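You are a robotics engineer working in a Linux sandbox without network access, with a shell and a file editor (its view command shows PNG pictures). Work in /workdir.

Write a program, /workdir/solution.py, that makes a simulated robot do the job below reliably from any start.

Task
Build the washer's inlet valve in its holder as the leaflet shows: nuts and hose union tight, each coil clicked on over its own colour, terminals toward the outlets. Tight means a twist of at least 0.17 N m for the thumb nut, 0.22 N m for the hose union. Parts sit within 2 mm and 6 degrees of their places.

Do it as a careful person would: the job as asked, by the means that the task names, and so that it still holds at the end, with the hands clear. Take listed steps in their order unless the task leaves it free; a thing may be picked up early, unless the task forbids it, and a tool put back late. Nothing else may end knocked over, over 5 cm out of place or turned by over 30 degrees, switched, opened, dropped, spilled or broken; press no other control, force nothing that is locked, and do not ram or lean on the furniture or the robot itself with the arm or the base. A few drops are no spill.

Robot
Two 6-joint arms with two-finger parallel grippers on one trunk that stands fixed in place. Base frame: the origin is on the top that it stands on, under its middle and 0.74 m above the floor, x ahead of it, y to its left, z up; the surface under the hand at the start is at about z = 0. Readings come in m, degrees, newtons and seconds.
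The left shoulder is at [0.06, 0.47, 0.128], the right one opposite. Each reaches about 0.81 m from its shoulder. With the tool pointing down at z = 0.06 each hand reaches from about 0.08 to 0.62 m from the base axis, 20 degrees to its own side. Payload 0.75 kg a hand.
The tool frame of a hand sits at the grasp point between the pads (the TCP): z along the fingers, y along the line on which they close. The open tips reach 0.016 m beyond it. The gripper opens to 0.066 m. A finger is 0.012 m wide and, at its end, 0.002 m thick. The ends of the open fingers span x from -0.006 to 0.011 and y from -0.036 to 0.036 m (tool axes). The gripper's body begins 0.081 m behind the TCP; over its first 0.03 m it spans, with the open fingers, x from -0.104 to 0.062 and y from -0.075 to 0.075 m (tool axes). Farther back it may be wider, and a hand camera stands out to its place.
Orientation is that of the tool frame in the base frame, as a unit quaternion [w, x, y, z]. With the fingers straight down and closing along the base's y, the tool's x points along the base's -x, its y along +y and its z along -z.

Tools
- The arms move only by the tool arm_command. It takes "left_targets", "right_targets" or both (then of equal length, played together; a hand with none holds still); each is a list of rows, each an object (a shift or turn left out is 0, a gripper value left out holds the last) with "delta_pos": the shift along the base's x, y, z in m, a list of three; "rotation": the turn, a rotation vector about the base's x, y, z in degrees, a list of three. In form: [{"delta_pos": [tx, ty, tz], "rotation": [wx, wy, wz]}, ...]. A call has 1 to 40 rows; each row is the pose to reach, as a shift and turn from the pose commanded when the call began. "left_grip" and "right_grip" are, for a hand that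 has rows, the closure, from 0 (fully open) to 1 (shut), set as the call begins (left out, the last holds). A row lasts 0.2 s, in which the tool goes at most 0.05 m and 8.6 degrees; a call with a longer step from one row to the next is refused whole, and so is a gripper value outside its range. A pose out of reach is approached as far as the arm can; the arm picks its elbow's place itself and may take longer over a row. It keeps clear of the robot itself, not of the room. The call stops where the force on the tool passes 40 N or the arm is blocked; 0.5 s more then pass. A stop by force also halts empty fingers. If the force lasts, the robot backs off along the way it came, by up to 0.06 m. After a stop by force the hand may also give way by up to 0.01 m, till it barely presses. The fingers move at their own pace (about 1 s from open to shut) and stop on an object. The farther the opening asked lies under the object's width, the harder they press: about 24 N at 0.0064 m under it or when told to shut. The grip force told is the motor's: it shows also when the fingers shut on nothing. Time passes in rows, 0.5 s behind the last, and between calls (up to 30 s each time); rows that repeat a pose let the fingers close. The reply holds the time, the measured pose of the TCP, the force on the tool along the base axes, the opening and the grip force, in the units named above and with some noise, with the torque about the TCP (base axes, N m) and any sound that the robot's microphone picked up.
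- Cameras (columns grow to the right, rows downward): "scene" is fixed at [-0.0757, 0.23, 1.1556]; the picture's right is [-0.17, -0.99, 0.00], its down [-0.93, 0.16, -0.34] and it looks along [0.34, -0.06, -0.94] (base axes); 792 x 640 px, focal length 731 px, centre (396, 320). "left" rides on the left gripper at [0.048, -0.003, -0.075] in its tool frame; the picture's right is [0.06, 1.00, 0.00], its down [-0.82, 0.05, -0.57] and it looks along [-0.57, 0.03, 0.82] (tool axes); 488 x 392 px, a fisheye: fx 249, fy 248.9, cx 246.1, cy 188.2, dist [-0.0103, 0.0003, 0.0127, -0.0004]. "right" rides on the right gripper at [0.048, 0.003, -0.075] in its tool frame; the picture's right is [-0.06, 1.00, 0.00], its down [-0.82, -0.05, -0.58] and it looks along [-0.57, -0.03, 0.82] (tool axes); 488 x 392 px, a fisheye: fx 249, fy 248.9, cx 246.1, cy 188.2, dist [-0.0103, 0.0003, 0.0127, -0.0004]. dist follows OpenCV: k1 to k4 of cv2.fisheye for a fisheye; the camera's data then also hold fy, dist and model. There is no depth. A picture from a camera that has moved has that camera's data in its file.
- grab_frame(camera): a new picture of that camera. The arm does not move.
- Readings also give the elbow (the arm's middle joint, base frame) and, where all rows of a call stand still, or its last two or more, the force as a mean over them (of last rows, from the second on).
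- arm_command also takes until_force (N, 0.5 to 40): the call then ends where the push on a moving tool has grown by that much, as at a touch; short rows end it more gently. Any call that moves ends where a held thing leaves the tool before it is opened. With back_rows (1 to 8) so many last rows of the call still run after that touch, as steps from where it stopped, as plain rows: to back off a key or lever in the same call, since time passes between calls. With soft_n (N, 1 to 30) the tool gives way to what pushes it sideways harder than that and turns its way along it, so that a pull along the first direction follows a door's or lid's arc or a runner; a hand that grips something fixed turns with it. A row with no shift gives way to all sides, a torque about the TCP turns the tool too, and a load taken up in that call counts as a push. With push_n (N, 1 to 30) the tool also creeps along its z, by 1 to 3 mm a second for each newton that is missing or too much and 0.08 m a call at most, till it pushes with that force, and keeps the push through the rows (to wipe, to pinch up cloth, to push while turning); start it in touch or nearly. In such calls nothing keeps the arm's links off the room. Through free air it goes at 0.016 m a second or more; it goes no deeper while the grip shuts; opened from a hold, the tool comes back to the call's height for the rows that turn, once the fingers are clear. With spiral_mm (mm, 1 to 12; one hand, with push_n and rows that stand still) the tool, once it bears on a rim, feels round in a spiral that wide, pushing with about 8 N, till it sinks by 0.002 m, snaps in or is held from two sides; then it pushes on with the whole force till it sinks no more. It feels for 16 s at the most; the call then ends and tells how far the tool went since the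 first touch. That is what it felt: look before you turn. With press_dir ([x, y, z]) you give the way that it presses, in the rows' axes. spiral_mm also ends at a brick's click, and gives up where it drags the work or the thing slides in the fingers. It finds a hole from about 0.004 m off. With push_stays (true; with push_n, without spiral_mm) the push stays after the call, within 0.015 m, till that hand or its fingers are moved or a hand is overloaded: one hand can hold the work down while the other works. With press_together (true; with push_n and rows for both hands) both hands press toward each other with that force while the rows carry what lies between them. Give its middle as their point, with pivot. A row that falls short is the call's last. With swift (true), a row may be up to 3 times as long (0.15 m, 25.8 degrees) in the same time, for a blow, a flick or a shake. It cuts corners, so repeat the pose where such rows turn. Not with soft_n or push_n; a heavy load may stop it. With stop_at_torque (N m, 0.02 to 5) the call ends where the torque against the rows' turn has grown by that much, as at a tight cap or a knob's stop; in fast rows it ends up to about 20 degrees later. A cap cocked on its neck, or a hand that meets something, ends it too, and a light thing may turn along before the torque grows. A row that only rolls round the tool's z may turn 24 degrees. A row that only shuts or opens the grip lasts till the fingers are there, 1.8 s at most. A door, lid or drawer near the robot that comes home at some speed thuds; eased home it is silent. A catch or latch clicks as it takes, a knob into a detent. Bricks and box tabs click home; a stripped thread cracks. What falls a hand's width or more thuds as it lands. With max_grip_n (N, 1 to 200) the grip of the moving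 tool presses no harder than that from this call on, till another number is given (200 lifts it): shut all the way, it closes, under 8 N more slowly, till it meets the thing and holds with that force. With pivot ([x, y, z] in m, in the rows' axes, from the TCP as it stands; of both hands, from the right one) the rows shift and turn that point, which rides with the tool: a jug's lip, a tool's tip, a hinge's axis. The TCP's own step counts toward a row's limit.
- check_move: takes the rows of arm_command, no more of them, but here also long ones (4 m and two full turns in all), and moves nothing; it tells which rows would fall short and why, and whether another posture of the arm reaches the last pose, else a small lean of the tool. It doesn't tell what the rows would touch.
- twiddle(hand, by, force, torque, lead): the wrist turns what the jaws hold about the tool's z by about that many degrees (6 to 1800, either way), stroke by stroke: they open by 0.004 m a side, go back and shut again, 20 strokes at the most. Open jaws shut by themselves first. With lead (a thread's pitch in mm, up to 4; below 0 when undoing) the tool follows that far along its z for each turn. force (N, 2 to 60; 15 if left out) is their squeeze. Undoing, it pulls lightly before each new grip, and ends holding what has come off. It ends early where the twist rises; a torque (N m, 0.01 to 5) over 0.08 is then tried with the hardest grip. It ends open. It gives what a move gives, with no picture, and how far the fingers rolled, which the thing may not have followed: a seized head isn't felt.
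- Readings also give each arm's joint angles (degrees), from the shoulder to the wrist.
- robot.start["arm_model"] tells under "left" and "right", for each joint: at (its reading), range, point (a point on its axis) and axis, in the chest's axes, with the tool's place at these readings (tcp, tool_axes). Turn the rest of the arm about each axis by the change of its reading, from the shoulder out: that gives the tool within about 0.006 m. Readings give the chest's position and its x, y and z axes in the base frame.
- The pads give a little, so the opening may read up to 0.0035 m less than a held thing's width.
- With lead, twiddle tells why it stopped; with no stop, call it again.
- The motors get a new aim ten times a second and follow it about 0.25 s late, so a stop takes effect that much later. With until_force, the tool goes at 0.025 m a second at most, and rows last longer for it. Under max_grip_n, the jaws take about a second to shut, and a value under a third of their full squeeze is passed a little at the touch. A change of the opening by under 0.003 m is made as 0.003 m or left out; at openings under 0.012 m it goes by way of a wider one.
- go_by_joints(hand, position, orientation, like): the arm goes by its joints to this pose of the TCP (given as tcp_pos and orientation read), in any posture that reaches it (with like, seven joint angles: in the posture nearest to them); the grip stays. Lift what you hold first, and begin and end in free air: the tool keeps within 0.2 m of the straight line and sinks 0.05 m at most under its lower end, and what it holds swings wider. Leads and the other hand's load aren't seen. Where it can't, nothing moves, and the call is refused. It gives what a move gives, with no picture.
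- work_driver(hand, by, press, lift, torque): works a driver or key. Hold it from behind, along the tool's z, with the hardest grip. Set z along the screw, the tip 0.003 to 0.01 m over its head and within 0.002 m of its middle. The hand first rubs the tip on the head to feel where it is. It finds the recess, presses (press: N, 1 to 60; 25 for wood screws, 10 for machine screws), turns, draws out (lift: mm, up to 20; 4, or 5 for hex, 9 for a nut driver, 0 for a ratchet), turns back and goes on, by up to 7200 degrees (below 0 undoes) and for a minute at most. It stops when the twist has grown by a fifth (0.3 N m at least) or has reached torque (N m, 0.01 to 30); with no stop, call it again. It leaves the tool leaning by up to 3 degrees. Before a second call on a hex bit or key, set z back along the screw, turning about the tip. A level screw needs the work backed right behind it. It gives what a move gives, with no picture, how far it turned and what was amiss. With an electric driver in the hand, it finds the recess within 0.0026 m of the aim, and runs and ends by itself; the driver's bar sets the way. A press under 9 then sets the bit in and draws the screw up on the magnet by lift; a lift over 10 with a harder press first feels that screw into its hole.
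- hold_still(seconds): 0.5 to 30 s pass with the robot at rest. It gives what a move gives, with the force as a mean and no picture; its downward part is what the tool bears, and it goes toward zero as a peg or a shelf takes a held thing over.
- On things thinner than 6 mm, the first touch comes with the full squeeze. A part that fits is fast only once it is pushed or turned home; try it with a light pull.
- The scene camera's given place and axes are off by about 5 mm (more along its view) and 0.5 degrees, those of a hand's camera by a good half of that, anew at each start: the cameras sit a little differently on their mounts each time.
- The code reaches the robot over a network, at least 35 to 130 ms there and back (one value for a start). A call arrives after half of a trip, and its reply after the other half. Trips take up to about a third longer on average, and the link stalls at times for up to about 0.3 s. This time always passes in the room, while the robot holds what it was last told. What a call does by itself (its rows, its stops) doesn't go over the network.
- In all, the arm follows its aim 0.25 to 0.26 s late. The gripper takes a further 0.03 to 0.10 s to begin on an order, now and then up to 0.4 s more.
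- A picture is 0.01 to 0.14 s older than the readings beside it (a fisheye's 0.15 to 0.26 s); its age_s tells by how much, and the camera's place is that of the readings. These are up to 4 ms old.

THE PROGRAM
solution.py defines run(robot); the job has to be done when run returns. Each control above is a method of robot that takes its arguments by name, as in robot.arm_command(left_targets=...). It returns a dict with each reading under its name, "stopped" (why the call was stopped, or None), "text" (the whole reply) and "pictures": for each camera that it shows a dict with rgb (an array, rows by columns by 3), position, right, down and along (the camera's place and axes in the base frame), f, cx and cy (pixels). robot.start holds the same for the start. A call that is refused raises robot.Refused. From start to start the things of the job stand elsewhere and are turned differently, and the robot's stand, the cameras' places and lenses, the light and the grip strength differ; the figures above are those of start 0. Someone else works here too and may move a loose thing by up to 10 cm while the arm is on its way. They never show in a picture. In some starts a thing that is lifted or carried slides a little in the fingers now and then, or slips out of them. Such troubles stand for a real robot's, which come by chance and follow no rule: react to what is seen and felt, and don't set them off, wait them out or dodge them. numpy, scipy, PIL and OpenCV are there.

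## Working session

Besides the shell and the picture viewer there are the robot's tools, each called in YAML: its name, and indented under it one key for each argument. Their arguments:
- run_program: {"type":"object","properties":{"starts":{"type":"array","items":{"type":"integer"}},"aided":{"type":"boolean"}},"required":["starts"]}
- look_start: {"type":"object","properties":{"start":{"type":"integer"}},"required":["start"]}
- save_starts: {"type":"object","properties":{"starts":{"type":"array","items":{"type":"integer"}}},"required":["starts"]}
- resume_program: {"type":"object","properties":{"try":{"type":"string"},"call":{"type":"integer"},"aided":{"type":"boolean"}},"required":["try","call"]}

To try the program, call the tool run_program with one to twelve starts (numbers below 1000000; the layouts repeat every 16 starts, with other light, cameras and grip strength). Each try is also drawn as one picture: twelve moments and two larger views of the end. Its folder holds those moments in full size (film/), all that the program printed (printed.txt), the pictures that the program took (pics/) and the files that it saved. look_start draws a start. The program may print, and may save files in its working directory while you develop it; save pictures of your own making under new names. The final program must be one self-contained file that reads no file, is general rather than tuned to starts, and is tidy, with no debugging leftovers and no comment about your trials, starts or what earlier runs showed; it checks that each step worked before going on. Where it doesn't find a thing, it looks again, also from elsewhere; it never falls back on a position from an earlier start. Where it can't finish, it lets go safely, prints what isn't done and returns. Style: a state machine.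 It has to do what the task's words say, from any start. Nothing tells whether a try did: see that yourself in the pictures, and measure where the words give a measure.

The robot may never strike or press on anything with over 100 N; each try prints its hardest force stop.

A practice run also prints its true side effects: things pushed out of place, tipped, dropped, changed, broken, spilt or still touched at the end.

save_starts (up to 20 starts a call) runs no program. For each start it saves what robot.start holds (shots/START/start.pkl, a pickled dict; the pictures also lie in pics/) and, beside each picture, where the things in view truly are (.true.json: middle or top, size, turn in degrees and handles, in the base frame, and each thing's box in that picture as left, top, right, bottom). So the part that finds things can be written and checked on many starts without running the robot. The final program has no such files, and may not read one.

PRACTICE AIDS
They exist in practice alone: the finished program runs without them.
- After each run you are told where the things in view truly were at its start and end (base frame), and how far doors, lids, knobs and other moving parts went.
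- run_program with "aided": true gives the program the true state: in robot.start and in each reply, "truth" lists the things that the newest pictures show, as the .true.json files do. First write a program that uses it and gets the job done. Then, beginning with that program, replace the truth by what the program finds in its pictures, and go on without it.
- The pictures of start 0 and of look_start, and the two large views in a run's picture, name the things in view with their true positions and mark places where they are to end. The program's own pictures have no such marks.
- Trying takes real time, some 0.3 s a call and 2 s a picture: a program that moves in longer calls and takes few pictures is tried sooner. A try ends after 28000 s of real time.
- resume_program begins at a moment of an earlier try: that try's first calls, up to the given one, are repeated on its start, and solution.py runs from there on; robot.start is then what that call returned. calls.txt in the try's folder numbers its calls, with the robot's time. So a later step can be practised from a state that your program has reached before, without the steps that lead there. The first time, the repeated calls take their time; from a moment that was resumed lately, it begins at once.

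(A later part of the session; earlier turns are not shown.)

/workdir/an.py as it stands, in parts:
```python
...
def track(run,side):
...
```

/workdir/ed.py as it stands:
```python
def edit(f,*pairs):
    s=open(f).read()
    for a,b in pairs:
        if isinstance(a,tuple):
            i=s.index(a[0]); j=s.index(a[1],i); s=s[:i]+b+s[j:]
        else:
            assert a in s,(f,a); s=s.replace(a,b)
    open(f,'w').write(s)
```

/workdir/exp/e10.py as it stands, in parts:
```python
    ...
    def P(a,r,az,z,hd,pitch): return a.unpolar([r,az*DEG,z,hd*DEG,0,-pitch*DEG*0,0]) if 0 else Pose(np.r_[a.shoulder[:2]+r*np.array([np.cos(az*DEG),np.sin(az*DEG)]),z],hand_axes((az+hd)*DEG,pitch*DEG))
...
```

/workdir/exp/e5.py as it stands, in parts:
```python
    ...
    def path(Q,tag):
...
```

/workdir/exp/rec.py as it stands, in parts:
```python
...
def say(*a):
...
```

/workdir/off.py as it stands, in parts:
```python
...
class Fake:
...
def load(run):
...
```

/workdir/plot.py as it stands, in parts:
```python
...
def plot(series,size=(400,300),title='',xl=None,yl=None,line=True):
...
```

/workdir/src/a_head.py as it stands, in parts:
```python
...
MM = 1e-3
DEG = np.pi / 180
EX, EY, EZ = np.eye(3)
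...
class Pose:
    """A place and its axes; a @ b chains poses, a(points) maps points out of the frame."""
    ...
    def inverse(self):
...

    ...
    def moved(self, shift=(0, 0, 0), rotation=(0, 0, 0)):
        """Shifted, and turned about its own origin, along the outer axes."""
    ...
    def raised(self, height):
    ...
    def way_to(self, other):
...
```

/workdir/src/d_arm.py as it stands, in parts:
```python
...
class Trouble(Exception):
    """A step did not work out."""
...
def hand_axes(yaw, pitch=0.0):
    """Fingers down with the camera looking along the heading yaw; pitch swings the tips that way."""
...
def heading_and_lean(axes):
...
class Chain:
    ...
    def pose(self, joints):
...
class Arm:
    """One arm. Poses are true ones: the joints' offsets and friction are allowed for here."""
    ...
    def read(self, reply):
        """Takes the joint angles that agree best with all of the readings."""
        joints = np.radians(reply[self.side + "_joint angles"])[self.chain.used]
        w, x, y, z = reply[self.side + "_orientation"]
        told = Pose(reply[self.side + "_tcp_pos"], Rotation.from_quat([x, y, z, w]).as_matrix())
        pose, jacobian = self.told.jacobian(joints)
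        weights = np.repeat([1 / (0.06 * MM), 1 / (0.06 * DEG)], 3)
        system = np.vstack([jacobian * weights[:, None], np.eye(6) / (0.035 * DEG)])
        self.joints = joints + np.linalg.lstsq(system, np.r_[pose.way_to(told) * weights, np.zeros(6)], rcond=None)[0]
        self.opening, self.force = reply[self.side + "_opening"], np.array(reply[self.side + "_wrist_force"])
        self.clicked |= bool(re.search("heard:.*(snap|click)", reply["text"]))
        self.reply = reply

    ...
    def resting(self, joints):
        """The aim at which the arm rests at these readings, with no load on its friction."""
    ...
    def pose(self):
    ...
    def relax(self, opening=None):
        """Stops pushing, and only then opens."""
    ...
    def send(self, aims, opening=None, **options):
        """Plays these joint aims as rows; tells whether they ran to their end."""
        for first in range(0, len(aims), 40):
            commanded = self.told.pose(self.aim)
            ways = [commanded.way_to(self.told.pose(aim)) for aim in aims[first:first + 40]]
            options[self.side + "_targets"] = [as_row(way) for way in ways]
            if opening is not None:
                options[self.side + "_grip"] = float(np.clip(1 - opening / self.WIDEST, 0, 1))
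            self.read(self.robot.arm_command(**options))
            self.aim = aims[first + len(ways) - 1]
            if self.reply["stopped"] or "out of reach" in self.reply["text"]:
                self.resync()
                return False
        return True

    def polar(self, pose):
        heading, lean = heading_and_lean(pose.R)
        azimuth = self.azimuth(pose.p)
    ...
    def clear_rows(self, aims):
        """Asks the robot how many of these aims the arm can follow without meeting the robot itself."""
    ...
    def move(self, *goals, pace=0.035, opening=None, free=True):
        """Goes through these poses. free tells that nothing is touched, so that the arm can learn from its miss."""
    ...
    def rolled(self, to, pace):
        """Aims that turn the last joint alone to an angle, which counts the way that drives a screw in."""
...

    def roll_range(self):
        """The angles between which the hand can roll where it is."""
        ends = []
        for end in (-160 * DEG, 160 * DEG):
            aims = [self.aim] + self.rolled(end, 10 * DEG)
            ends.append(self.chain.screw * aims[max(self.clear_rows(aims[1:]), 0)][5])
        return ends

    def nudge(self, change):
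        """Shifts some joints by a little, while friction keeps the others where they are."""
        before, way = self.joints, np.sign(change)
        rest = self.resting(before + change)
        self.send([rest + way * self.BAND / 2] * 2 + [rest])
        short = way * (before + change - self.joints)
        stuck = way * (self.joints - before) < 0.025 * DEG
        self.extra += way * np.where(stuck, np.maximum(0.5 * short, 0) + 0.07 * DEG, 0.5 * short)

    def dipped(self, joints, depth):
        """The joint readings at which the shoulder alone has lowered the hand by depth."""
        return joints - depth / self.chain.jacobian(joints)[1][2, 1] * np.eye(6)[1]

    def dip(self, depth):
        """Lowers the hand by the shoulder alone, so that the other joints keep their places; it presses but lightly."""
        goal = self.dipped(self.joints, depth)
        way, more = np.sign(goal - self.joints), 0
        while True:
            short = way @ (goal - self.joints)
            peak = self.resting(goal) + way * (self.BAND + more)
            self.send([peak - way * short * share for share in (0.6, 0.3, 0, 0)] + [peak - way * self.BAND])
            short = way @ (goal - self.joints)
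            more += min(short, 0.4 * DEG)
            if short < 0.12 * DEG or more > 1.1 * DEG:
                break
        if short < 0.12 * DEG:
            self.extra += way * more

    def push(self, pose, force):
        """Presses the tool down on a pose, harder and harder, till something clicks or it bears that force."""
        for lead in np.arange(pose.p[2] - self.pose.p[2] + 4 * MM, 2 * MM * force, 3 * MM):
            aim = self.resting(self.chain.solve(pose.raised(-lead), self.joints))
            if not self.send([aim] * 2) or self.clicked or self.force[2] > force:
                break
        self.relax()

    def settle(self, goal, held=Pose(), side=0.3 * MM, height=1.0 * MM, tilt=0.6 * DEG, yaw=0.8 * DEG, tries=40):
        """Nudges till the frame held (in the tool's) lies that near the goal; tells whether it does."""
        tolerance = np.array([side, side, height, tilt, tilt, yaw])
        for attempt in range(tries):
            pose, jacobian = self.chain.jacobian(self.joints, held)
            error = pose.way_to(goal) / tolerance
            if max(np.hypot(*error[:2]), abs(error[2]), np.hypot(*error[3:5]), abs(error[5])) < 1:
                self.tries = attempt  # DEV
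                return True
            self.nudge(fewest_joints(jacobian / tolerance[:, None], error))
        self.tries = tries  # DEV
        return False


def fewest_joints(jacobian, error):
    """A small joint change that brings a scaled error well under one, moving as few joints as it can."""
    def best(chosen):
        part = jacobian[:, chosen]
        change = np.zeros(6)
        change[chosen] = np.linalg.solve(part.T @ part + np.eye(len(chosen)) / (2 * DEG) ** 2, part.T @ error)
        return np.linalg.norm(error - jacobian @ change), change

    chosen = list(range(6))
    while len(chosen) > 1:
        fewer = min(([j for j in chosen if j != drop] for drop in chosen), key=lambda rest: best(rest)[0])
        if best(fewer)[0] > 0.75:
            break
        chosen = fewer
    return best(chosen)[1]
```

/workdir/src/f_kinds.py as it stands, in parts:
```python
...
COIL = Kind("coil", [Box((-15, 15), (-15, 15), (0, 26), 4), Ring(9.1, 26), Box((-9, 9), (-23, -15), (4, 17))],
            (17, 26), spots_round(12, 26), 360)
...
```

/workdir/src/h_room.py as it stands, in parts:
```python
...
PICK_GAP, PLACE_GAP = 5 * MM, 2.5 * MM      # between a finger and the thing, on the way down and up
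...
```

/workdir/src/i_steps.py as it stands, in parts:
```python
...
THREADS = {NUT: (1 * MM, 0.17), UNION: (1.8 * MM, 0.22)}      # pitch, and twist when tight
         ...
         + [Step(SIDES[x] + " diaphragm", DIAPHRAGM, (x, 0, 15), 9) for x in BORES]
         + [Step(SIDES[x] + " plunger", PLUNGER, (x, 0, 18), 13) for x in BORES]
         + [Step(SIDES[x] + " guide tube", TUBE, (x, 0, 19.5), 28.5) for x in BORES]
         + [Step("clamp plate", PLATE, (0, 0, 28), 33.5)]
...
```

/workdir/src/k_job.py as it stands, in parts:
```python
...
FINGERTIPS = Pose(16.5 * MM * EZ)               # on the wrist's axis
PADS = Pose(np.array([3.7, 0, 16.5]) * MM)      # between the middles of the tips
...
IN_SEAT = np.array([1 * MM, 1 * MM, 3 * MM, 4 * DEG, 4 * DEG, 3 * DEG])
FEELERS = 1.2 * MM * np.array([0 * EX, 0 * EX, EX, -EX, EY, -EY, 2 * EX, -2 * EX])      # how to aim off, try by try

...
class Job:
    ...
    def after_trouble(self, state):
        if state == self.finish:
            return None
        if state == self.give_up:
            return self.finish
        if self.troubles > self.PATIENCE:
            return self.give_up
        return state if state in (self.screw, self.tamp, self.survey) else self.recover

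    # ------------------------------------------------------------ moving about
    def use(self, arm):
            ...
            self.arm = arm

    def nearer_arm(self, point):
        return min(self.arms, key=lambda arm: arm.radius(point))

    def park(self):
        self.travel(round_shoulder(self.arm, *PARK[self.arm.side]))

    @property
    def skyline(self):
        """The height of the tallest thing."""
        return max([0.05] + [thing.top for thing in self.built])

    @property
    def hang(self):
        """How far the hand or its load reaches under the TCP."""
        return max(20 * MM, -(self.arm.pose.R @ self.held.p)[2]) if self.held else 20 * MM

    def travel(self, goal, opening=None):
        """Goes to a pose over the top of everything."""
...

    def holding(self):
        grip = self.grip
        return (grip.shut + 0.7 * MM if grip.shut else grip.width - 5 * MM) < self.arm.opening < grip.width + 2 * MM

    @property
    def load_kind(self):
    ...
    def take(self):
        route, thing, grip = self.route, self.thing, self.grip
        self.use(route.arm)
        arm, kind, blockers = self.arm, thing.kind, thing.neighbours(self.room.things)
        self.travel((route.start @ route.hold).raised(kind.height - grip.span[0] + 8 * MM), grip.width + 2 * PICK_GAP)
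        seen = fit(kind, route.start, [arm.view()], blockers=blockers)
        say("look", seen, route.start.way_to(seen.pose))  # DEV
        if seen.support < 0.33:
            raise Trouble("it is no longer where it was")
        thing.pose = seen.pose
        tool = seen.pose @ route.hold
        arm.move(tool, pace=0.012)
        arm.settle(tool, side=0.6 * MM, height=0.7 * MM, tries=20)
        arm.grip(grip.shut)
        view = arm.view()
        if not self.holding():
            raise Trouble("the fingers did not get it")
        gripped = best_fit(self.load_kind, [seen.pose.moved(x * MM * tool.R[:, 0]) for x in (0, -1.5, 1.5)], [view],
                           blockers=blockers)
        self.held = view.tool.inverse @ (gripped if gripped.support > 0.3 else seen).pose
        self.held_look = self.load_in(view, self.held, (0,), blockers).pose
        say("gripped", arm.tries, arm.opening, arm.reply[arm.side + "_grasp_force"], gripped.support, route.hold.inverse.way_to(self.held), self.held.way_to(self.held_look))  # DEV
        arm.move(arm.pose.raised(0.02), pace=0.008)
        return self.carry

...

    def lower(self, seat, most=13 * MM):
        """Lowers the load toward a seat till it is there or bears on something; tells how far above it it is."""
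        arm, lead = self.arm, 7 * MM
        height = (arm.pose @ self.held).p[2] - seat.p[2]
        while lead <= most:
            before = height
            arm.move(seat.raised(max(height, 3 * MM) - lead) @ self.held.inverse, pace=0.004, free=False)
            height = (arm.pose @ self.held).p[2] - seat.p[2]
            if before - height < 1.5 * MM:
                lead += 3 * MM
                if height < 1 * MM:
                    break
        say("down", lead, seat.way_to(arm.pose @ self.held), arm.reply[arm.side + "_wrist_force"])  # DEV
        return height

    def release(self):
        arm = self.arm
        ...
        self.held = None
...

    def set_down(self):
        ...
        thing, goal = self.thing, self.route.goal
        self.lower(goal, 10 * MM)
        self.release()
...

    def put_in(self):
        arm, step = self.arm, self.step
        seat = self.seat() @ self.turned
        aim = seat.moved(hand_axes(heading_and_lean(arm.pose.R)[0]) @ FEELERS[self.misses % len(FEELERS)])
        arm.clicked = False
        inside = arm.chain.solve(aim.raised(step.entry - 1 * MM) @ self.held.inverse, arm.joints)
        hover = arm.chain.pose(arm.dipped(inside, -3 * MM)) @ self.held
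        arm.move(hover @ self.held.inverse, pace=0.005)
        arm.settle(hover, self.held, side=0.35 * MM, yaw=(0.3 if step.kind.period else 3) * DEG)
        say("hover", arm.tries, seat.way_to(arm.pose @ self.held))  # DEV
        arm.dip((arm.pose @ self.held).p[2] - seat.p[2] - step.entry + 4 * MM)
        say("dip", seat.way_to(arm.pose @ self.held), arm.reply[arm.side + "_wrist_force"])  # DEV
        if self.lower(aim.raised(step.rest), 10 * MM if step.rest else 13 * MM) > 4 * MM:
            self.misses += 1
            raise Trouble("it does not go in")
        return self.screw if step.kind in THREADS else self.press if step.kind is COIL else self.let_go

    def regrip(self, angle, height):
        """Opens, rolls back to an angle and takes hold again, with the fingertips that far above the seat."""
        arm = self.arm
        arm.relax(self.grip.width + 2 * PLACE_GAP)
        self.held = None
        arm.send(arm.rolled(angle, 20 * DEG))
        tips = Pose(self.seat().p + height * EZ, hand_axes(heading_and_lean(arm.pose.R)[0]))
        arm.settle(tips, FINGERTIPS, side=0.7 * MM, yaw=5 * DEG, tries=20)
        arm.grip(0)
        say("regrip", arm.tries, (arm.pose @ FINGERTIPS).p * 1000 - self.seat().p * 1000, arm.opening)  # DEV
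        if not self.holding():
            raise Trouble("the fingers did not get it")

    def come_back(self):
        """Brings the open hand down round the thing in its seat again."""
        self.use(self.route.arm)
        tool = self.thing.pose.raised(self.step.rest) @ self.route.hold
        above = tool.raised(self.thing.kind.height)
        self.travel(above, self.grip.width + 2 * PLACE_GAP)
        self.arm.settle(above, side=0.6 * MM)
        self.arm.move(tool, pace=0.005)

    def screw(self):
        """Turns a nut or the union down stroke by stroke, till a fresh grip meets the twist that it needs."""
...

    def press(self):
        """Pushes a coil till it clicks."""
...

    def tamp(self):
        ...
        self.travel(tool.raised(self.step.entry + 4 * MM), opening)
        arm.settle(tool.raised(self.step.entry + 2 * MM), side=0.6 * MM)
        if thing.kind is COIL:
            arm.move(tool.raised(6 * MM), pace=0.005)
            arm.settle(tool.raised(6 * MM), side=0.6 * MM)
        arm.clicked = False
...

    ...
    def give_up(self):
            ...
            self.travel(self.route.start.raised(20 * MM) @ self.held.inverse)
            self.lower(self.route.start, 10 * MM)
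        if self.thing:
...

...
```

```bash
cd /workdir && cat > t.py <<'E'
from an import *
np.set_printoptions(precision=2,suppress=True,linewidth=200,formatter={'float':lambda x:'%5.2f'%x})
A,T=track('028_start32','right'); q=[x for x in T if x['n']==434][0]['q']
print(np.degrees(q)); print((T[[x['n'] for x in T].index(434)]['J'][:3]*DEG*1000).round(1))
for x in T:
    if 394<=x['n']<=420: print(x['n'],'peak',np.degrees(x['aims'][0]-x['rest']+x['q']-q)[:5],'end',np.degrees(x['aim']-x['rest']+x['q']-q)[:5],'q',np.degrees(x['q']-q)[:5])
E
python3 t.py
```

```text
[66.94 42.67 54.01 -0.78 69.63  3.72]
[[-9.50 -0.30 -1.60 -3.00 -1.30 -0.00]
 [ 4.10 -0.80 -3.70  1.30 -3.10  0.00]
 [ 0.00 -10.30 -6.00 -0.00 -0.80  0.00]]
394 peak [ 0.17  0.59 -1.04 -0.29  1.41] end [ 0.18  0.31 -0.49 -0.30  0.42] q [ 0.17  0.15 -0.09  0.02 -0.22]
395 peak [ 0.05 -0.26 -0.01 -0.24  0.38] end [ 0.16  0.05 -0.18 -0.24  0.38] q [ 0.17  0.11 -0.03 -0.01 -0.25]
396 peak [-0.06 -0.26 -0.33 -0.27  0.82] end [ 0.05  0.05 -0.33 -0.27  0.65] q [ 0.01  0.12  0.19  0.02 -0.03]
397 peak [ 0.18 -0.44 -0.43 -0.23  0.61] end [ 0.07 -0.14 -0.24 -0.23  0.61] q [ 0.01  0.09  0.25  0.00 -0.04]
398 peak [ 0.29 -0.52 -0.59 -0.26  0.61] end [ 0.18 -0.21 -0.40 -0.25  0.60] q [ 0.05  0.02  0.29 -0.11 -0.14]
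399 peak [ 0.17 -0.61 -0.67 -0.04  0.51] end [ 0.17 -0.31 -0.49 -0.18  0.50] q [ 0.06  0.02 -0.07  0.19 -0.10]
400 peak [ 0.18 -0.73 -0.23 -0.40  0.54] end [ 0.18 -0.42 -0.41 -0.26  0.54] q [ 0.06 -0.02 -0.03  0.19 -0.13]
401 peak [ 0.18 -0.39 -0.17 -0.54  0.51] end [ 0.18 -0.39 -0.35 -0.40  0.51] q [ 0.05 -0.06  0.00 -0.13 -0.13]
402 peak [ 0.17 -0.42 -0.40 -0.15  0.84] end [ 0.17 -0.42 -0.40 -0.29  0.67] q [ 0.06 -0.09  0.08 -0.13 -0.15]
403 peak [ 0.18 -0.45 -0.32 -0.01  0.91] end [ 0.18 -0.45 -0.32 -0.15  0.74] q [ 0.07 -0.10  0.09  0.30  0.28]
404 peak [ 0.18 -0.46 -0.31 -0.43  0.41] end [ 0.18 -0.46 -0.31 -0.29  0.57] q [ 0.07 -0.09  0.12  0.30 -0.10]
405 peak [ 0.19 -0.46 -0.28 -0.65  0.55] end [ 0.19 -0.46 -0.29 -0.51  0.55] q [ 0.06 -0.15  0.22 -0.10  0.06]
406 peak [ 0.17 -0.08 -0.62 -0.27  0.71] end [ 0.17 -0.39 -0.44 -0.41  0.71] q [ 0.06 -0.17  0.21 -0.10  0.06]
407 peak [ 0.18  0.07 -0.81 -0.13  0.71] end [ 0.18 -0.24 -0.63 -0.27  0.71] q [ 0.05 -0.17  0.17  0.26 -0.15]
408 peak [ 0.16 -0.25 -0.53 -0.48  0.50] end [ 0.16 -0.25 -0.53 -0.34  0.50] q [ 0.03 -0.17  0.11  0.25 -0.11]
409 peak [ 0.15  0.15 -0.58 -0.59  0.54] end [ 0.15 -0.16 -0.59 -0.45  0.54] q [ 0.05 -0.17  0.16 -0.11 -0.35]
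410 peak [ 0.16 -0.13 -0.54 -0.23  0.71] end [ 0.16 -0.13 -0.54 -0.37  0.55] q [ 0.05 -0.16  0.10 -0.13 -0.13]
411 peak [ 0.17  0.29 -0.59 -0.07  0.53] end [ 0.17 -0.02 -0.59 -0.21  0.53] q [ 0.02 -0.21  0.11  0.40 -0.20]
412 peak [ 0.13  0.40 -0.58 -0.41  0.74] end [ 0.13  0.09 -0.58 -0.27  0.58] q [ 0.01 -0.20  0.15  0.12  0.04]
413 peak [ 0.13  0.50 -0.54 -0.30  0.31] end [ 0.13  0.19 -0.54 -0.30  0.47] q [ 0.01 -0.21 -0.00  0.13  0.08]
414 peak [ 0.26  0.67 -0.69 -0.29  0.51] end [ 0.15  0.36 -0.70 -0.29  0.51] q [ 0.02 -0.15 -0.23  0.12 -0.06]
415 peak [ 0.34  0.32 -0.38 -0.30  0.37] end [ 0.23  0.32 -0.56 -0.30  0.37] q [ 0.01 -0.15 -0.24  0.10 -0.06]
416 peak [ 0.43  0.32 -0.13 -0.31  0.36] end [ 0.32  0.32 -0.31 -0.31  0.36] q [ 0.18 -0.18  0.68  0.08 -0.55]
417 peak [ 0.15  0.29 -0.60 -0.33  0.33] end [ 0.26  0.29 -0.42 -0.33  0.17] q [ 0.17 -0.21  0.08  0.09 -0.13]
418 peak [ 0.01  0.70 -0.52 -0.33  0.47] end [ 0.12  0.40 -0.53 -0.33  0.31] q [-0.03 -0.18  0.11  0.08 -0.42]
419 peak [ 0.27  0.74 -0.49 -0.33  0.69] end [ 0.16  0.43 -0.50 -0.33  0.53] q [-0.05 -0.06 -0.20 -0.01  0.28]
420 peak [ 0.42  0.44 -0.37 -0.42  0.24] end [ 0.31  0.45 -0.56 -0.42  0.41] q [ 0.02 -0.06 -0.29  0.03  0.26]
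```

```bash
cd /workdir && cat > t.py <<'E'
from an import *
import matplotlib; matplotlib.use('Agg'); import matplotlib.pyplot as plt
fig,ax=plt.subplots(2,6,figsize=(19,7)); S=[]
for run in ('028_start32','028_start33','028_start34','028_start35','027_start32','027_start33','027_start34','027_start35'):
  for side in ('left','right'):
    A,T=track(run,side); seq=[]
    for x in T:
        if len(x['aims'])==3 and np.abs(x['aims'][0]-x['aims'][1]).max()<1e-5 and x['reply'][side+'_grasp_force']<99: seq.append(x)
        else:
            if len(seq)>=5: S.append(seq)
            seq=[]
pickle.dump([[{k:x[k] for k in ('q0','q','aims','a0','rest','aim')} for x in s] for s in S],open('v/nudges.pkl','wb'))
for j in range(6):
    for s in S:
        pk=np.degrees([x['aims'][0][j] for x in s]); en=np.degrees([x['aim'][j] for x in s]); q0=np.degrees([x['q0'][j] for x in s]); q=np.degrees([x['q'][j] for x in s]); d=q-q0
        up,dn=(d>.07)&(pk>en+.05),(d<-.07)&(pk<en-.05)
        if up.sum() and dn.sum():
            off=((pk-q)[up].mean()+(pk-q)[dn].mean())/2; on=np.abs(pk-en)>.05
            ax[0,j].plot((pk-q0-off)[on],d[on],'b.',ms=3); ax[1,j].plot((pk-q0-off)[~on],d[~on],'r.',ms=3)
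    for k in (0,1): ax[k,j].plot([-1,1],[-1,1],'k:'); ax[k,j].grid(); ax[k,j].set_xlim(-1.3,1.3); ax[k,j].set_ylim(-1,1); ax[k,j].set_title('j%d'%(j+1))
plt.tight_layout(); plt.savefig('v/m.png',dpi=90)
E
python3 t.py
```

```text
Traceback (most recent call last):
  File "/workdir/t.py", line 2, in <module>
    import matplotlib; matplotlib.use('Agg'); import matplotlib.pyplot as plt
    ^^^^^^^^^^^^^^^^^
ModuleNotFoundError: No module named 'matplotlib'
```

View /workdir/v/m.png

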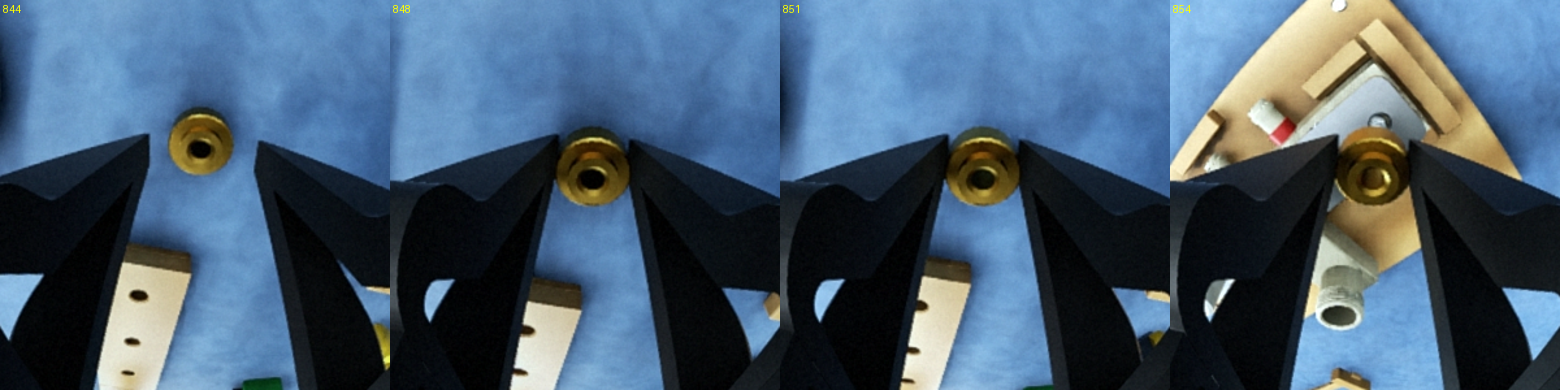

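```bash
cd /workdir && cat > sc.py <<'E'
from PIL import Image,ImageDraw
class Sc:
    def __init__(s,nx,ny,w=300): s.w=w; s.im=Image.new('RGB',(nx*w,ny*w),'white'); s.d=ImageDraw.Draw(s.im); s.done=set()
    def plot(s,i,j,xs,ys,xl,yl,col='blue',title='',step=(.25,.25)):
        import numpy as np
        f=lambda x,y:((i+(x-xl[0])/(xl[1]-xl[0])*.96+.02)*s.w,(j+.98-(y-yl[0])/(yl[1]-yl[0])*.96)*s.w)
        if (i,j) not in s.done:
            s.done.add((i,j))
            for x in np.arange(np.ceil(xl[0]/step[0])*step[0],xl[1]+1e-9,step[0]): s.d.line([f(x,yl[0]),f(x,yl[1])],fill='black' if abs(x)<1e-9 else '#ddd')
            for y in np.arange(np.ceil(yl[0]/step[1])*step[1],yl[1]+1e-9,step[1]): s.d.line([f(xl[0],y),f(xl[1],y)],fill='black' if abs(y)<1e-9 else '#ddd')
            s.d.text((i*s.w+10,j*s.w+8),title,fill='black')
        for x,y in zip(xs,ys):
            u,v=f(min(max(x,xl[0]),xl[1]),min(max(y,yl[0]),yl[1])); s.d.ellipse([u-1.2,v-1.2,u+1.2,v+1.2],fill=col)
    def save(s): s.im.save('/workdir/v/m.png')
E
python3 - <<'E'
s=open('/workdir/t.py').read()
s=s.replace("import matplotlib; matplotlib.use('Agg'); import matplotlib.pyplot as plt","from sc import Sc").replace("fig,ax=plt.subplots(2,6,figsize=(19,7))","P=Sc(5,2,340)").replace("for j in range(6):","for j in range(5):")
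s=s[:s.index("            ax[0,j]")]+"""            P.plot(j,0,(pk-q0-off)[on],d[on],(-1.25,1.25),(-1,1),'blue','j%d'%(j+1)); P.plot(j,1,(pk-q0-off)[~on],d[~on],(-1.25,1.25),(-1,1),'red')
P.save()
"""
open('/workdir/t.py','w').write(s)
E
python3 t.py
```

```text
(no output)
```

View /workdir/v/m.png

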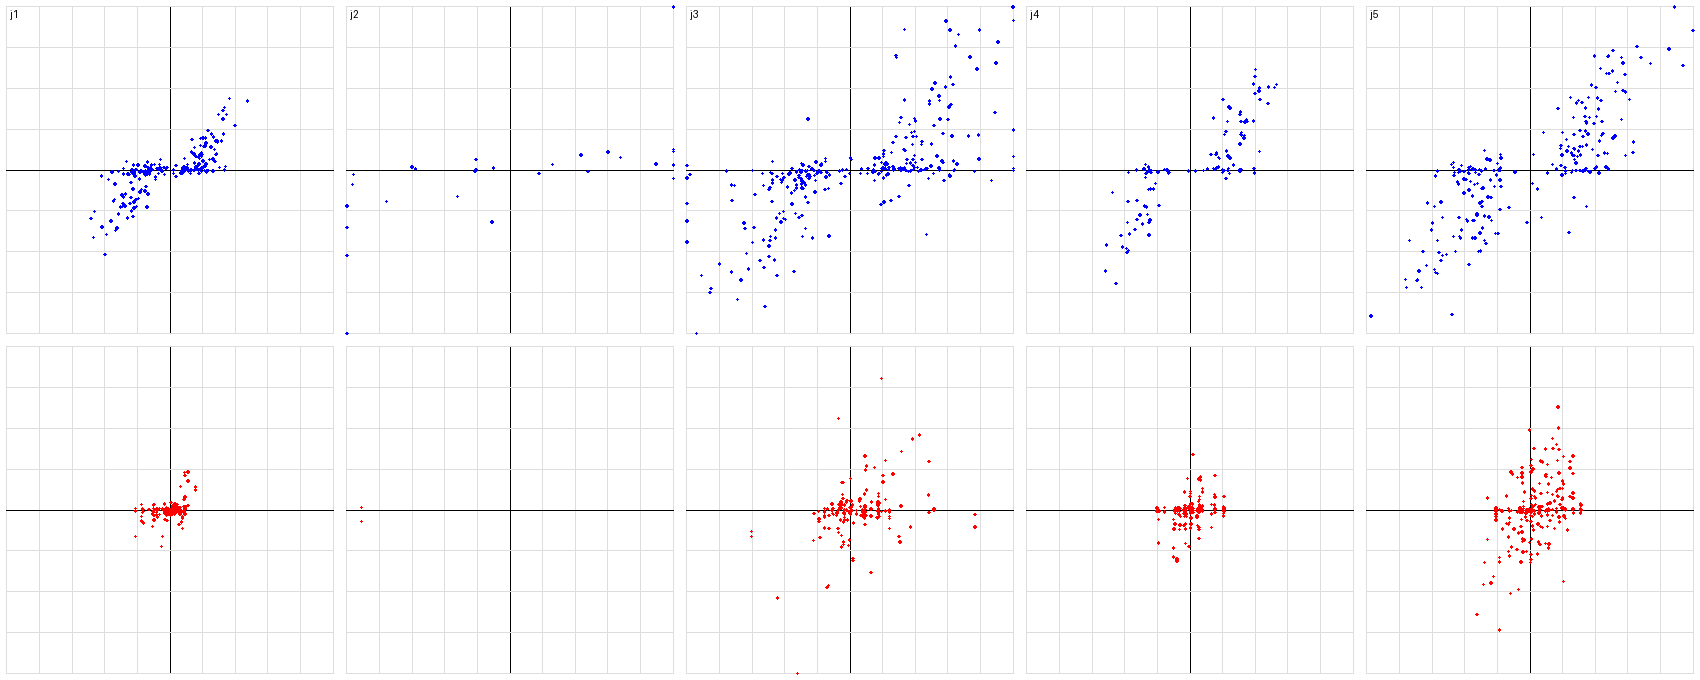

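```bash
cd /workdir && grep -h "^11[6-9]\|^12[0-3]" runs/028_start32/say.txt | cut -c1-120; cat > ih.py <<'E'
# ih.py RUN...: true slides and drops of held things, from the truth of aided runs; and things moved by someone
from tr import *
def inhand(run):
    start,log=load(run); r=Fake(start); A=[Arm(r,s) for s in ('left','right')]; ref={}; out=[]
    for e in log:
        if e['call']=='note' or 'left_tcp_pos' not in e['reply']: continue
        rep=e['reply']
        if rep['stopped'] and 'left the tool' in rep['stopped']: out.append('%d LEFT TOOL t%.0f'%(e['n'],rep['time_s']))
        for a in A:
            a.read(rep)
            if rep[a.side+'_grasp_force']<4: ref.pop(a.side,0); continue
            T=[(np.linalg.norm(np.array(t['centre'])-a.pose((0,0,.015))),k,t) for k,t in enumerate(rep.get('truth') or [])]
            if a.side in ref: T=[x for x in T if x[2]['name']==ref[a.side][0]]
            if not T or min(T)[0]>.04: continue
            t=min(T)[2]; p=a.pose.inverse(np.array(t['centre']))*1000
            if a.side in ref and (np.abs(p-ref[a.side][1]).max()>2.6 or abs(t['tilt']-ref[a.side][2])>3.5): out.append('%d %s %s tilt %d>%d'%(e['n'],t['name'],(p-ref[a.side][1]).round(),ref[a.side][2],t['tilt']))
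            ref[a.side]=(t['name'],p,t['tilt'])
    return out
if __name__=='__main__':
    for run in sys.argv[1:]: print(run,'; '.join(inhand(run)[:14]))
E
python3 ih.py 028_start3{2,3,4,5} 027_start3{2,3,4,5}; python3 - <<'E'
import sys; sys.path.insert(0,'/workdir')
from tr import *
start,log=load('028_start33')
for e in log:
    if e['call']!='note' and 819<=e['n']<=830 and 'left_tcp_pos' in e['reply']:
        r=e['reply']; print(e['n'],r['time_s'],len(e['args'].get('left_targets',[])),r['left_tcp_pos'],r['left_opening'],r.get('heard'),[(t['centre'],t['tilt']) for t in r['truth'] if 'nut' in t['name']])
E
```

```text
116/238 gripped 0 0.0313 32.90 0.58 [0.1 0.1 -0.6 | 0.1 -0.0 -0.1] [-0.1 0.0 -0.0 | 0.1 -0.3 0.0]
119/241 in hand 0.54 0.0313 [0.0 -0.0 -0.0 | -0.0 0.1 0.0]
122/247 in hand 0.41 0.0313 [-0.0 0.2 2.8 | -0.0 -1.1 0.0]
122/247 SLID
028_start32 461 plunger [-3.  0. -2.] tilt 0>0; 464 plunger [-1.  1. -5.] tilt 0>0; 467 plunger [-1. -0. -3.] tilt 0>0; 473 plunger [2. 0. 1.] tilt 4>0; 496 plunger [-1.  2. -3.] tilt 0>0; 504 plunger [ 5. -0.  4.] tilt 0>0; 505 plunger [-4.  0. -4.] tilt 0>0; 506 plunger [1. 0. 3.] tilt 0>0; 509 plunger [-1. -0. -3.] tilt 0>0; 511 plunger [-1. -0. -3.] tilt 0>0; 518 plunger [ 3. -0.  5.] tilt 4>0; 537 plunger [-4.  1. -3.] tilt 0>0; 542 plunger [ 1. -0. -3.] tilt 0>0; 546 plunger [-2.  0. -5.] tilt 0>0
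028_start33 122 valve body [ 3. -4. -0.] tilt 1>0; 258 plunger [ 4. -1.  0.] tilt 1>1; 301 plunger [ 3.  0. -1.] tilt 1>1; 379 plunger [ -1. -15.   0.] tilt 1>1; 436 plunger [-1. -0. -5.] tilt 0>0; 438 plunger [-0. -1. -5.] tilt 0>0; 444 plunger [-0.  2. 10.] tilt 3>0; 463 plunger [-1. -1. -5.] tilt 0>0; 465 plunger [ 0. -0. -4.] tilt 0>0; 467 plunger [-1. -1. -4.] tilt 0>0; 475 plunger [ 1.  3. 10.] tilt 10>0; 494 plunger [1. 3. 0.] tilt 0>0; 498 plunger [ 0.  0. -3.] tilt 0>0; 499 plunger [-0. -1. -6.] tilt 0>0
028_start34 207 diaphragm [ 0. -0.  0.] tilt 2>8; 208 diaphragm [-0.  0. -1.] tilt 8>2; 227 diaphragm [-1. -3.  3.] tilt 0>0; 305 plunger [-4. -1. -5.] tilt 0>0; 313 plunger [-1. -1. -3.] tilt 0>0; 318 plunger [4. 2. 5.] tilt 5>0; 401 plunger [-1.  1. -3.] tilt 0>0; 402 plunger [-5.  1. -4.] tilt 0>0; 404 plunger [2. 0. 3.] tilt 0>0; 407 plunger [-2.  0. -4.] tilt 0>0; 416 plunger [ 6. -0.  6.] tilt 4>0; 440 plunger [-4. -0. -4.] tilt 0>0; 442 plunger [-1.  0. -4.] tilt 0>0; 445 plunger [-0.  0. -3.] tilt 0>0
028_start35 230 valve body [-3.  4. -0.] tilt 1>0
027_start32 
027_start33 121 valve body [ 3. -5. -1.] tilt 1>0
027_start34 
027_start35 126 valve body [-4.  4. -1.] tilt 1>0
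819 1384.8 3 [0.1819, 0.0067, 0.0197] 0.0315 None []
820 1386.0 2 [0.1823, 0.0068, 0.0196] 0.0209 None []
821 1387.1 0 [0.1823, 0.0068, 0.0196] 0.0209 None []
823 1389.2 7 [0.181, 0.008, 0.0333] 0.0209 None []
824 1390.3 0 [0.181, 0.008, 0.0334] 0.0209 None []
826 1392.3 17 [0.1842, 0.0138, 0.1234] 0.0 None []
827 1393.5 3 [0.1841, 0.0136, 0.1234] 0.0 None []
828 1394.8 2 [0.1842, 0.0129, 0.1236] 0.027 None []
829 1396.9 7 [0.1849, 0.0105, 0.1428] 0.027 None []
830 1402.7 26 [0.2295, 0.0731, 0.1174] 0.0661 None []
```

```bash
cd /workdir && python3 - <<'E'
from ed import edit
edit('src/i_steps.py',
('PLUNGER, (x, 0, 18), 13)','PLUNGER, (x, 0, 21), 10)'),('TUBE, (x, 0, 19.5), 28.5)','TUBE, (x, 0, 19.5), 31.5)'))
edit('src/d_arm.py',
('''        self.opening, self.force = reply[self.side + "_opening"], np.array(reply[self.side + "_wrist_force"])
''','''        self.opening, self.squeeze, self.force, self.torque = (
            reply[self.side + name] for name in ("_opening", "_grasp_force", "_wrist_force", "_torque"))
'''),
(('    def roll_range(self):','    def nudge('),'''    def roll_range(self):
        """The angles between which the open hand can roll where it is."""
        self.send(self.rolled(0, 22 * DEG))
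        ends = []
        for end in (-160 * DEG, 160 * DEG):
            aims = [self.aim] + self.rolled(end, 10 * DEG)
            ends.append(self.chain.screw * aims[max(self.clear_rows(aims[1:]), 0)][5])
        return ends

    def twist(self, to, pace, torque):
        """Rolls toward an angle; tells whether it met that torque on the way."""
        if self.send(self.rolled(to, pace), stop_at_torque=torque):
            return False
        if "torque" not in str(self.reply["stopped"]):
            raise Trouble("the %s hand was stopped: %s" % (self.side, self.reply["stopped"]))
        return True

'''),
(('    def dipped(self','    def push('),'''    def dip(self, depth):
        """Lowers the hand by the shoulder alone, so that the other joints keep their places; it presses but lightly."""
        goal = self.joints - depth / self.chain.jacobian(self.joints)[1][2, 1] * np.eye(6)[1]
        way = np.sign(goal - self.joints)
        for more in (0.1 * DEG, 0.55 * DEG):
            short = way @ (goal - self.joints)
            if short > 0.2 * DEG:
                peak = self.resting(goal) + way * (self.BAND + more)
                self.send([peak - way * short * share for share in (0.6, 0.3, 0, 0)] + [peak - way * self.BAND])

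'''),
(('    def settle(self','def fewest_joints'),'''    def settle(self, goal, held=Pose(), side=0.6 * MM, height=1.0 * MM, yaw=1.0 * DEG, to_dip=False):
        """Nudges till the frame held (in the tool's) lies about that near the goal; tells whether it does.
        With to_dip, side is measured from the arc on which the shoulder will lower it."""
        scale = np.diag(1 / np.array([side, side, height, 0.9 * DEG, 0.9 * DEG, yaw]))
        for attempt in range(18):
            pose, jacobian = self.chain.jacobian(self.joints, held)
            scale[:2, 2] = -to_dip * jacobian[:2, 1] / jacobian[2, 1] / side
            error = scale @ pose.way_to(goal)
            self.tries = attempt  # DEV
            if max(np.hypot(*error[:2]), abs(error[2]), np.hypot(*error[3:5]), abs(error[5])) < 1 + attempt / 20:
                return True
            self.nudge(fewest_joints(scale @ jacobian, error))
        return False


'''))
edit('src/k_job.py',
('FEELERS = 1.2 * MM * np.array(','FEELERS = MM * np.array('),
(('    def holding(self):','    @property\n    def load_kind'),'''    def holding(self):
        arm, grip = self.arm, self.grip
        return arm.squeeze > 2.5 and (grip.shut - 1 * MM if grip.shut else grip.width - 5 * MM) < arm.opening < grip.width + 2 * MM

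'''),
('arm.settle(tool, side=0.6 * MM, height=0.7 * MM, tries=20)','arm.settle(tool, side=0.8 * MM, height=0.8 * MM, yaw=(1 if kind.period else 5) * DEG)'),
('arm.reply[arm.side + "_grasp_force"]','arm.squeeze'),
(('    def lower(self','    def release('),'''    def height_over(self, seat):
        return (self.arm.pose @ self.held).p[2] - seat.p[2]

    def lower(self, seat):
        """Feeds the load down toward a seat till it is there or bears on something; tells how far above it it is."""
        arm = self.arm
        while self.height_over(seat) > -0.5 * MM:
            before = self.height_over(seat)
            arm.move(seat.raised(max(before - 7 * MM, -2 * MM)) @ self.held.inverse, pace=0.004, free=False)
            if before - self.height_over(seat) < 2 * MM:
                arm.dip(3 * MM)
                if before - self.height_over(seat) < 2 * MM:
                    break
        say("down", seat.way_to(arm.pose @ self.held), arm.force)  # DEV
        return self.height_over(seat)

    def enter(self, aim, level):
        """Lines the load up just over the height at which it meets a guide, and dips it in."""
        arm = self.arm
        hover = aim.raised(level + 3 * MM)
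        arm.move(hover @ self.held.inverse, pace=0.005, free=level == self.step.entry)
        arm.settle(aim.raised(level), self.held, 0.45 * MM, 1.7 * MM, (0.4 if self.thing.kind.period else 5) * DEG, 3 * MM)
        say("hover", arm.tries, aim.way_to(arm.pose @ self.held))  # DEV
        arm.dip(self.height_over(aim) - level + 3 * MM)
        say("dip", aim.way_to(arm.pose @ self.held), arm.force)  # DEV

'''.replace("        hover = aim.raised(level + 3 * MM)\n        arm.move(hover @","        arm.move(aim.raised(level + 3 * MM) @")),
('self.lower(goal, 10 * MM)','self.lower(goal)'),('self.lower(self.route.start, 10 * MM)','self.lower(self.route.start)'),
(('    def put_in(self):','    def press(self):'),'''    def put_in(self):
        """Enters the load; where it bears on a rim, lifts it a little and tries again beside."""
        arm, step = self.arm, self.step
        seat, level = self.seat() @ self.turned, step.entry
        arm.clicked = False
        for _ in range(4):
            aim = seat.moved(hand_axes(heading_and_lean(arm.pose.R)[0]) @ FEELERS[self.misses % len(FEELERS)])
            self.enter(aim, level)
            left = self.lower(aim.raised(step.rest))
            if left < 3 * MM:
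                return self.screw if step.kind in THREADS else self.press if step.kind is COIL else self.let_go
            level = step.entry if step.rest + left > step.entry - 2 * MM else step.rest + left
            self.misses += 1
        raise Trouble("it does not go in")

    def regrip(self, angle, height, spot=FINGERTIPS):
        """Opens, rolls back to an angle and takes hold again, with that spot of the tool that far above the seat."""
        arm = self.arm
        if arm.opening < self.grip.width + PLACE_GAP:
            arm.relax(self.grip.width + 2 * PLACE_GAP)
        arm.send(arm.rolled(angle, 22 * DEG))
        tips = Pose(self.seat().p + height * EZ, hand_axes(heading_and_lean(arm.pose.R)[0]))
        if np.linalg.norm((arm.pose @ spot).p - tips.p) > 7 * MM:
            raise Trouble("the hand is pushed off")
        arm.settle(tips, spot, 0.9 * MM, 1.2 * MM, 8 * DEG)
        arm.grip(0)
        say("regrip", arm.tries, ((arm.pose @ spot).p - self.seat().p) * 1000, arm.opening)  # DEV
        if not self.holding():
            raise Trouble("the fingers did not get it")

    def screw(self):
        """Turns a nut or the union down stroke by stroke, till it meets its seat and comes tight."""
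        arm, grip, rise = self.arm, self.grip, self.step.rest
        pitch, tight = THREADS[self.thing.kind]
        self.thing.pose, self.held = self.seat() @ self.turned, None
        arm.relax(grip.width + 2 * PLACE_GAP)
        first, last = arm.roll_range()
        for _ in range(int(2 * np.pi * (rise / pitch + 4) / (last - first))):
            self.regrip(first, grip.span[0] + rise)
            before = arm.joints[5]
            met = arm.twist(last, 12 * DEG, 0.6 * tight)
            rise = max(rise - pitch * abs(arm.joints[5] - before) / (2 * np.pi), 0)
            say("stroke", met, (arm.joints[5] - before) / DEG, ((arm.pose @ FINGERTIPS).p - self.seat().p) * 1000, arm.opening, arm.torque)  # DEV
            if met and self.tighten(first, min(rise, 1 * MM), tight):
                return self.let_go
        raise Trouble("it does not come tight")

    def tighten(self, first, rise, tight):
        """Short strokes, each from a fresh grip, till two have met more than the twist asked for; tells whether they did."""
        arm, met = self.arm, 0
        for start in first + np.arange(7) * 7 * DEG:
            self.regrip(start, self.grip.span[0] + rise, PADS)
            met += arm.twist(start + 30 * DEG, 5 * DEG, tight + 0.05)
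            say("tighten", met, (arm.chain.screw * arm.joints[5] - start) / DEG, ((arm.pose @ PADS).p - self.seat().p) * 1000, arm.opening, arm.torque, arm.reply["stopped"])  # DEV
            if met == 2:
                return True
        return False

    def screw_again(self):
        """Brings the open hand up, and down again round the thing in its seat."""
        if self.arm.pose.p[2] < self.skyline + 30 * MM:
            self.release()
        self.use(self.route.arm)
        tool = self.thing.pose.raised(self.step.rest) @ self.route.hold
        above = tool.raised(self.thing.kind.height)
        self.travel(above, self.grip.width + 2 * PLACE_GAP)
        self.arm.settle(above, height=2 * MM, yaw=5 * DEG)
        self.arm.move(tool, pace=0.005)
        return self.screw

'''),
("        return state if state in (self.screw, self.tamp, self.survey) else self.recover\n",
 "        if state in (self.screw, self.screw_again):\n            return self.screw_again\n        return state if state in (self.tamp, self.survey) else self.recover\n"),
("arm.settle(tool.raised(self.step.entry + 2 * MM), side=0.6 * MM)","arm.settle(tool.raised(self.step.entry + 2 * MM), height=2 * MM)"),
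("arm.settle(tool.raised(6 * MM), side=0.6 * MM)","arm.settle(tool.raised(6 * MM), height=2 * MM)"),
("""            self.misses += 1
            if self.misses > 3 or seen.support < 0.25:
                raise Trouble("it does not sit in its seat")
            return self.screw if kind in THREADS else self.tamp
""","""            if seen.support < 0.25:
                raise Trouble("it is not in its seat")
            print("%s: it does not sit right" % self.step.name)
            self.troubles += 1
            if self.troubles > self.PATIENCE:
                return self.give_up
            return self.screw_again if kind in THREADS else self.tamp if self.troubles % 3 else self.choose
"""))
edit('src/d_arm.py',
('''yaw=1.0 * DEG, to_dip=False):
        """Nudges till the frame held (in the tool's) lies about that near the goal; tells whether it does.
        With to_dip, side is measured from the arc on which the shoulder will lower it."""
''','''yaw=1.0 * DEG, above=0.0):
        """Nudges till the frame held (in the tool's) lies about that near the goal, or else that far above it, on the
        arc along which the shoulder alone will lower it there."""
'''),
('''            scale[:2, 2] = -to_dip * jacobian[:2, 1] / jacobian[2, 1] / side
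            error = scale @ pose.way_to(goal)
''','''            arc = jacobian[:, 1] / jacobian[2, 1] * (above > 0)
            scale[:2, 2] = -arc[:2] / side
            error = scale @ (pose.way_to(goal) + above * arc)
'''),
('''                return True
            self.nudge(fewest_joints(scale @ jacobian, error))
        return False
''','''                break
            self.nudge(fewest_joints(scale @ jacobian, error))
'''))
E
grep -n "come_back\|dipped" src/*.py; sed -n '/def release/,/def set_down/p' src/k_job.py
```

```text
    def release(self):
        arm = self.arm
        top = max(self.skyline, (arm.pose @ self.held).p[2] + self.thing.kind.height) if self.held else self.skyline
        arm.relax(max(self.grip.width + 2 * PLACE_GAP, arm.opening))
        self.held = None
        self.rise(top)

    def set_down(self):
```

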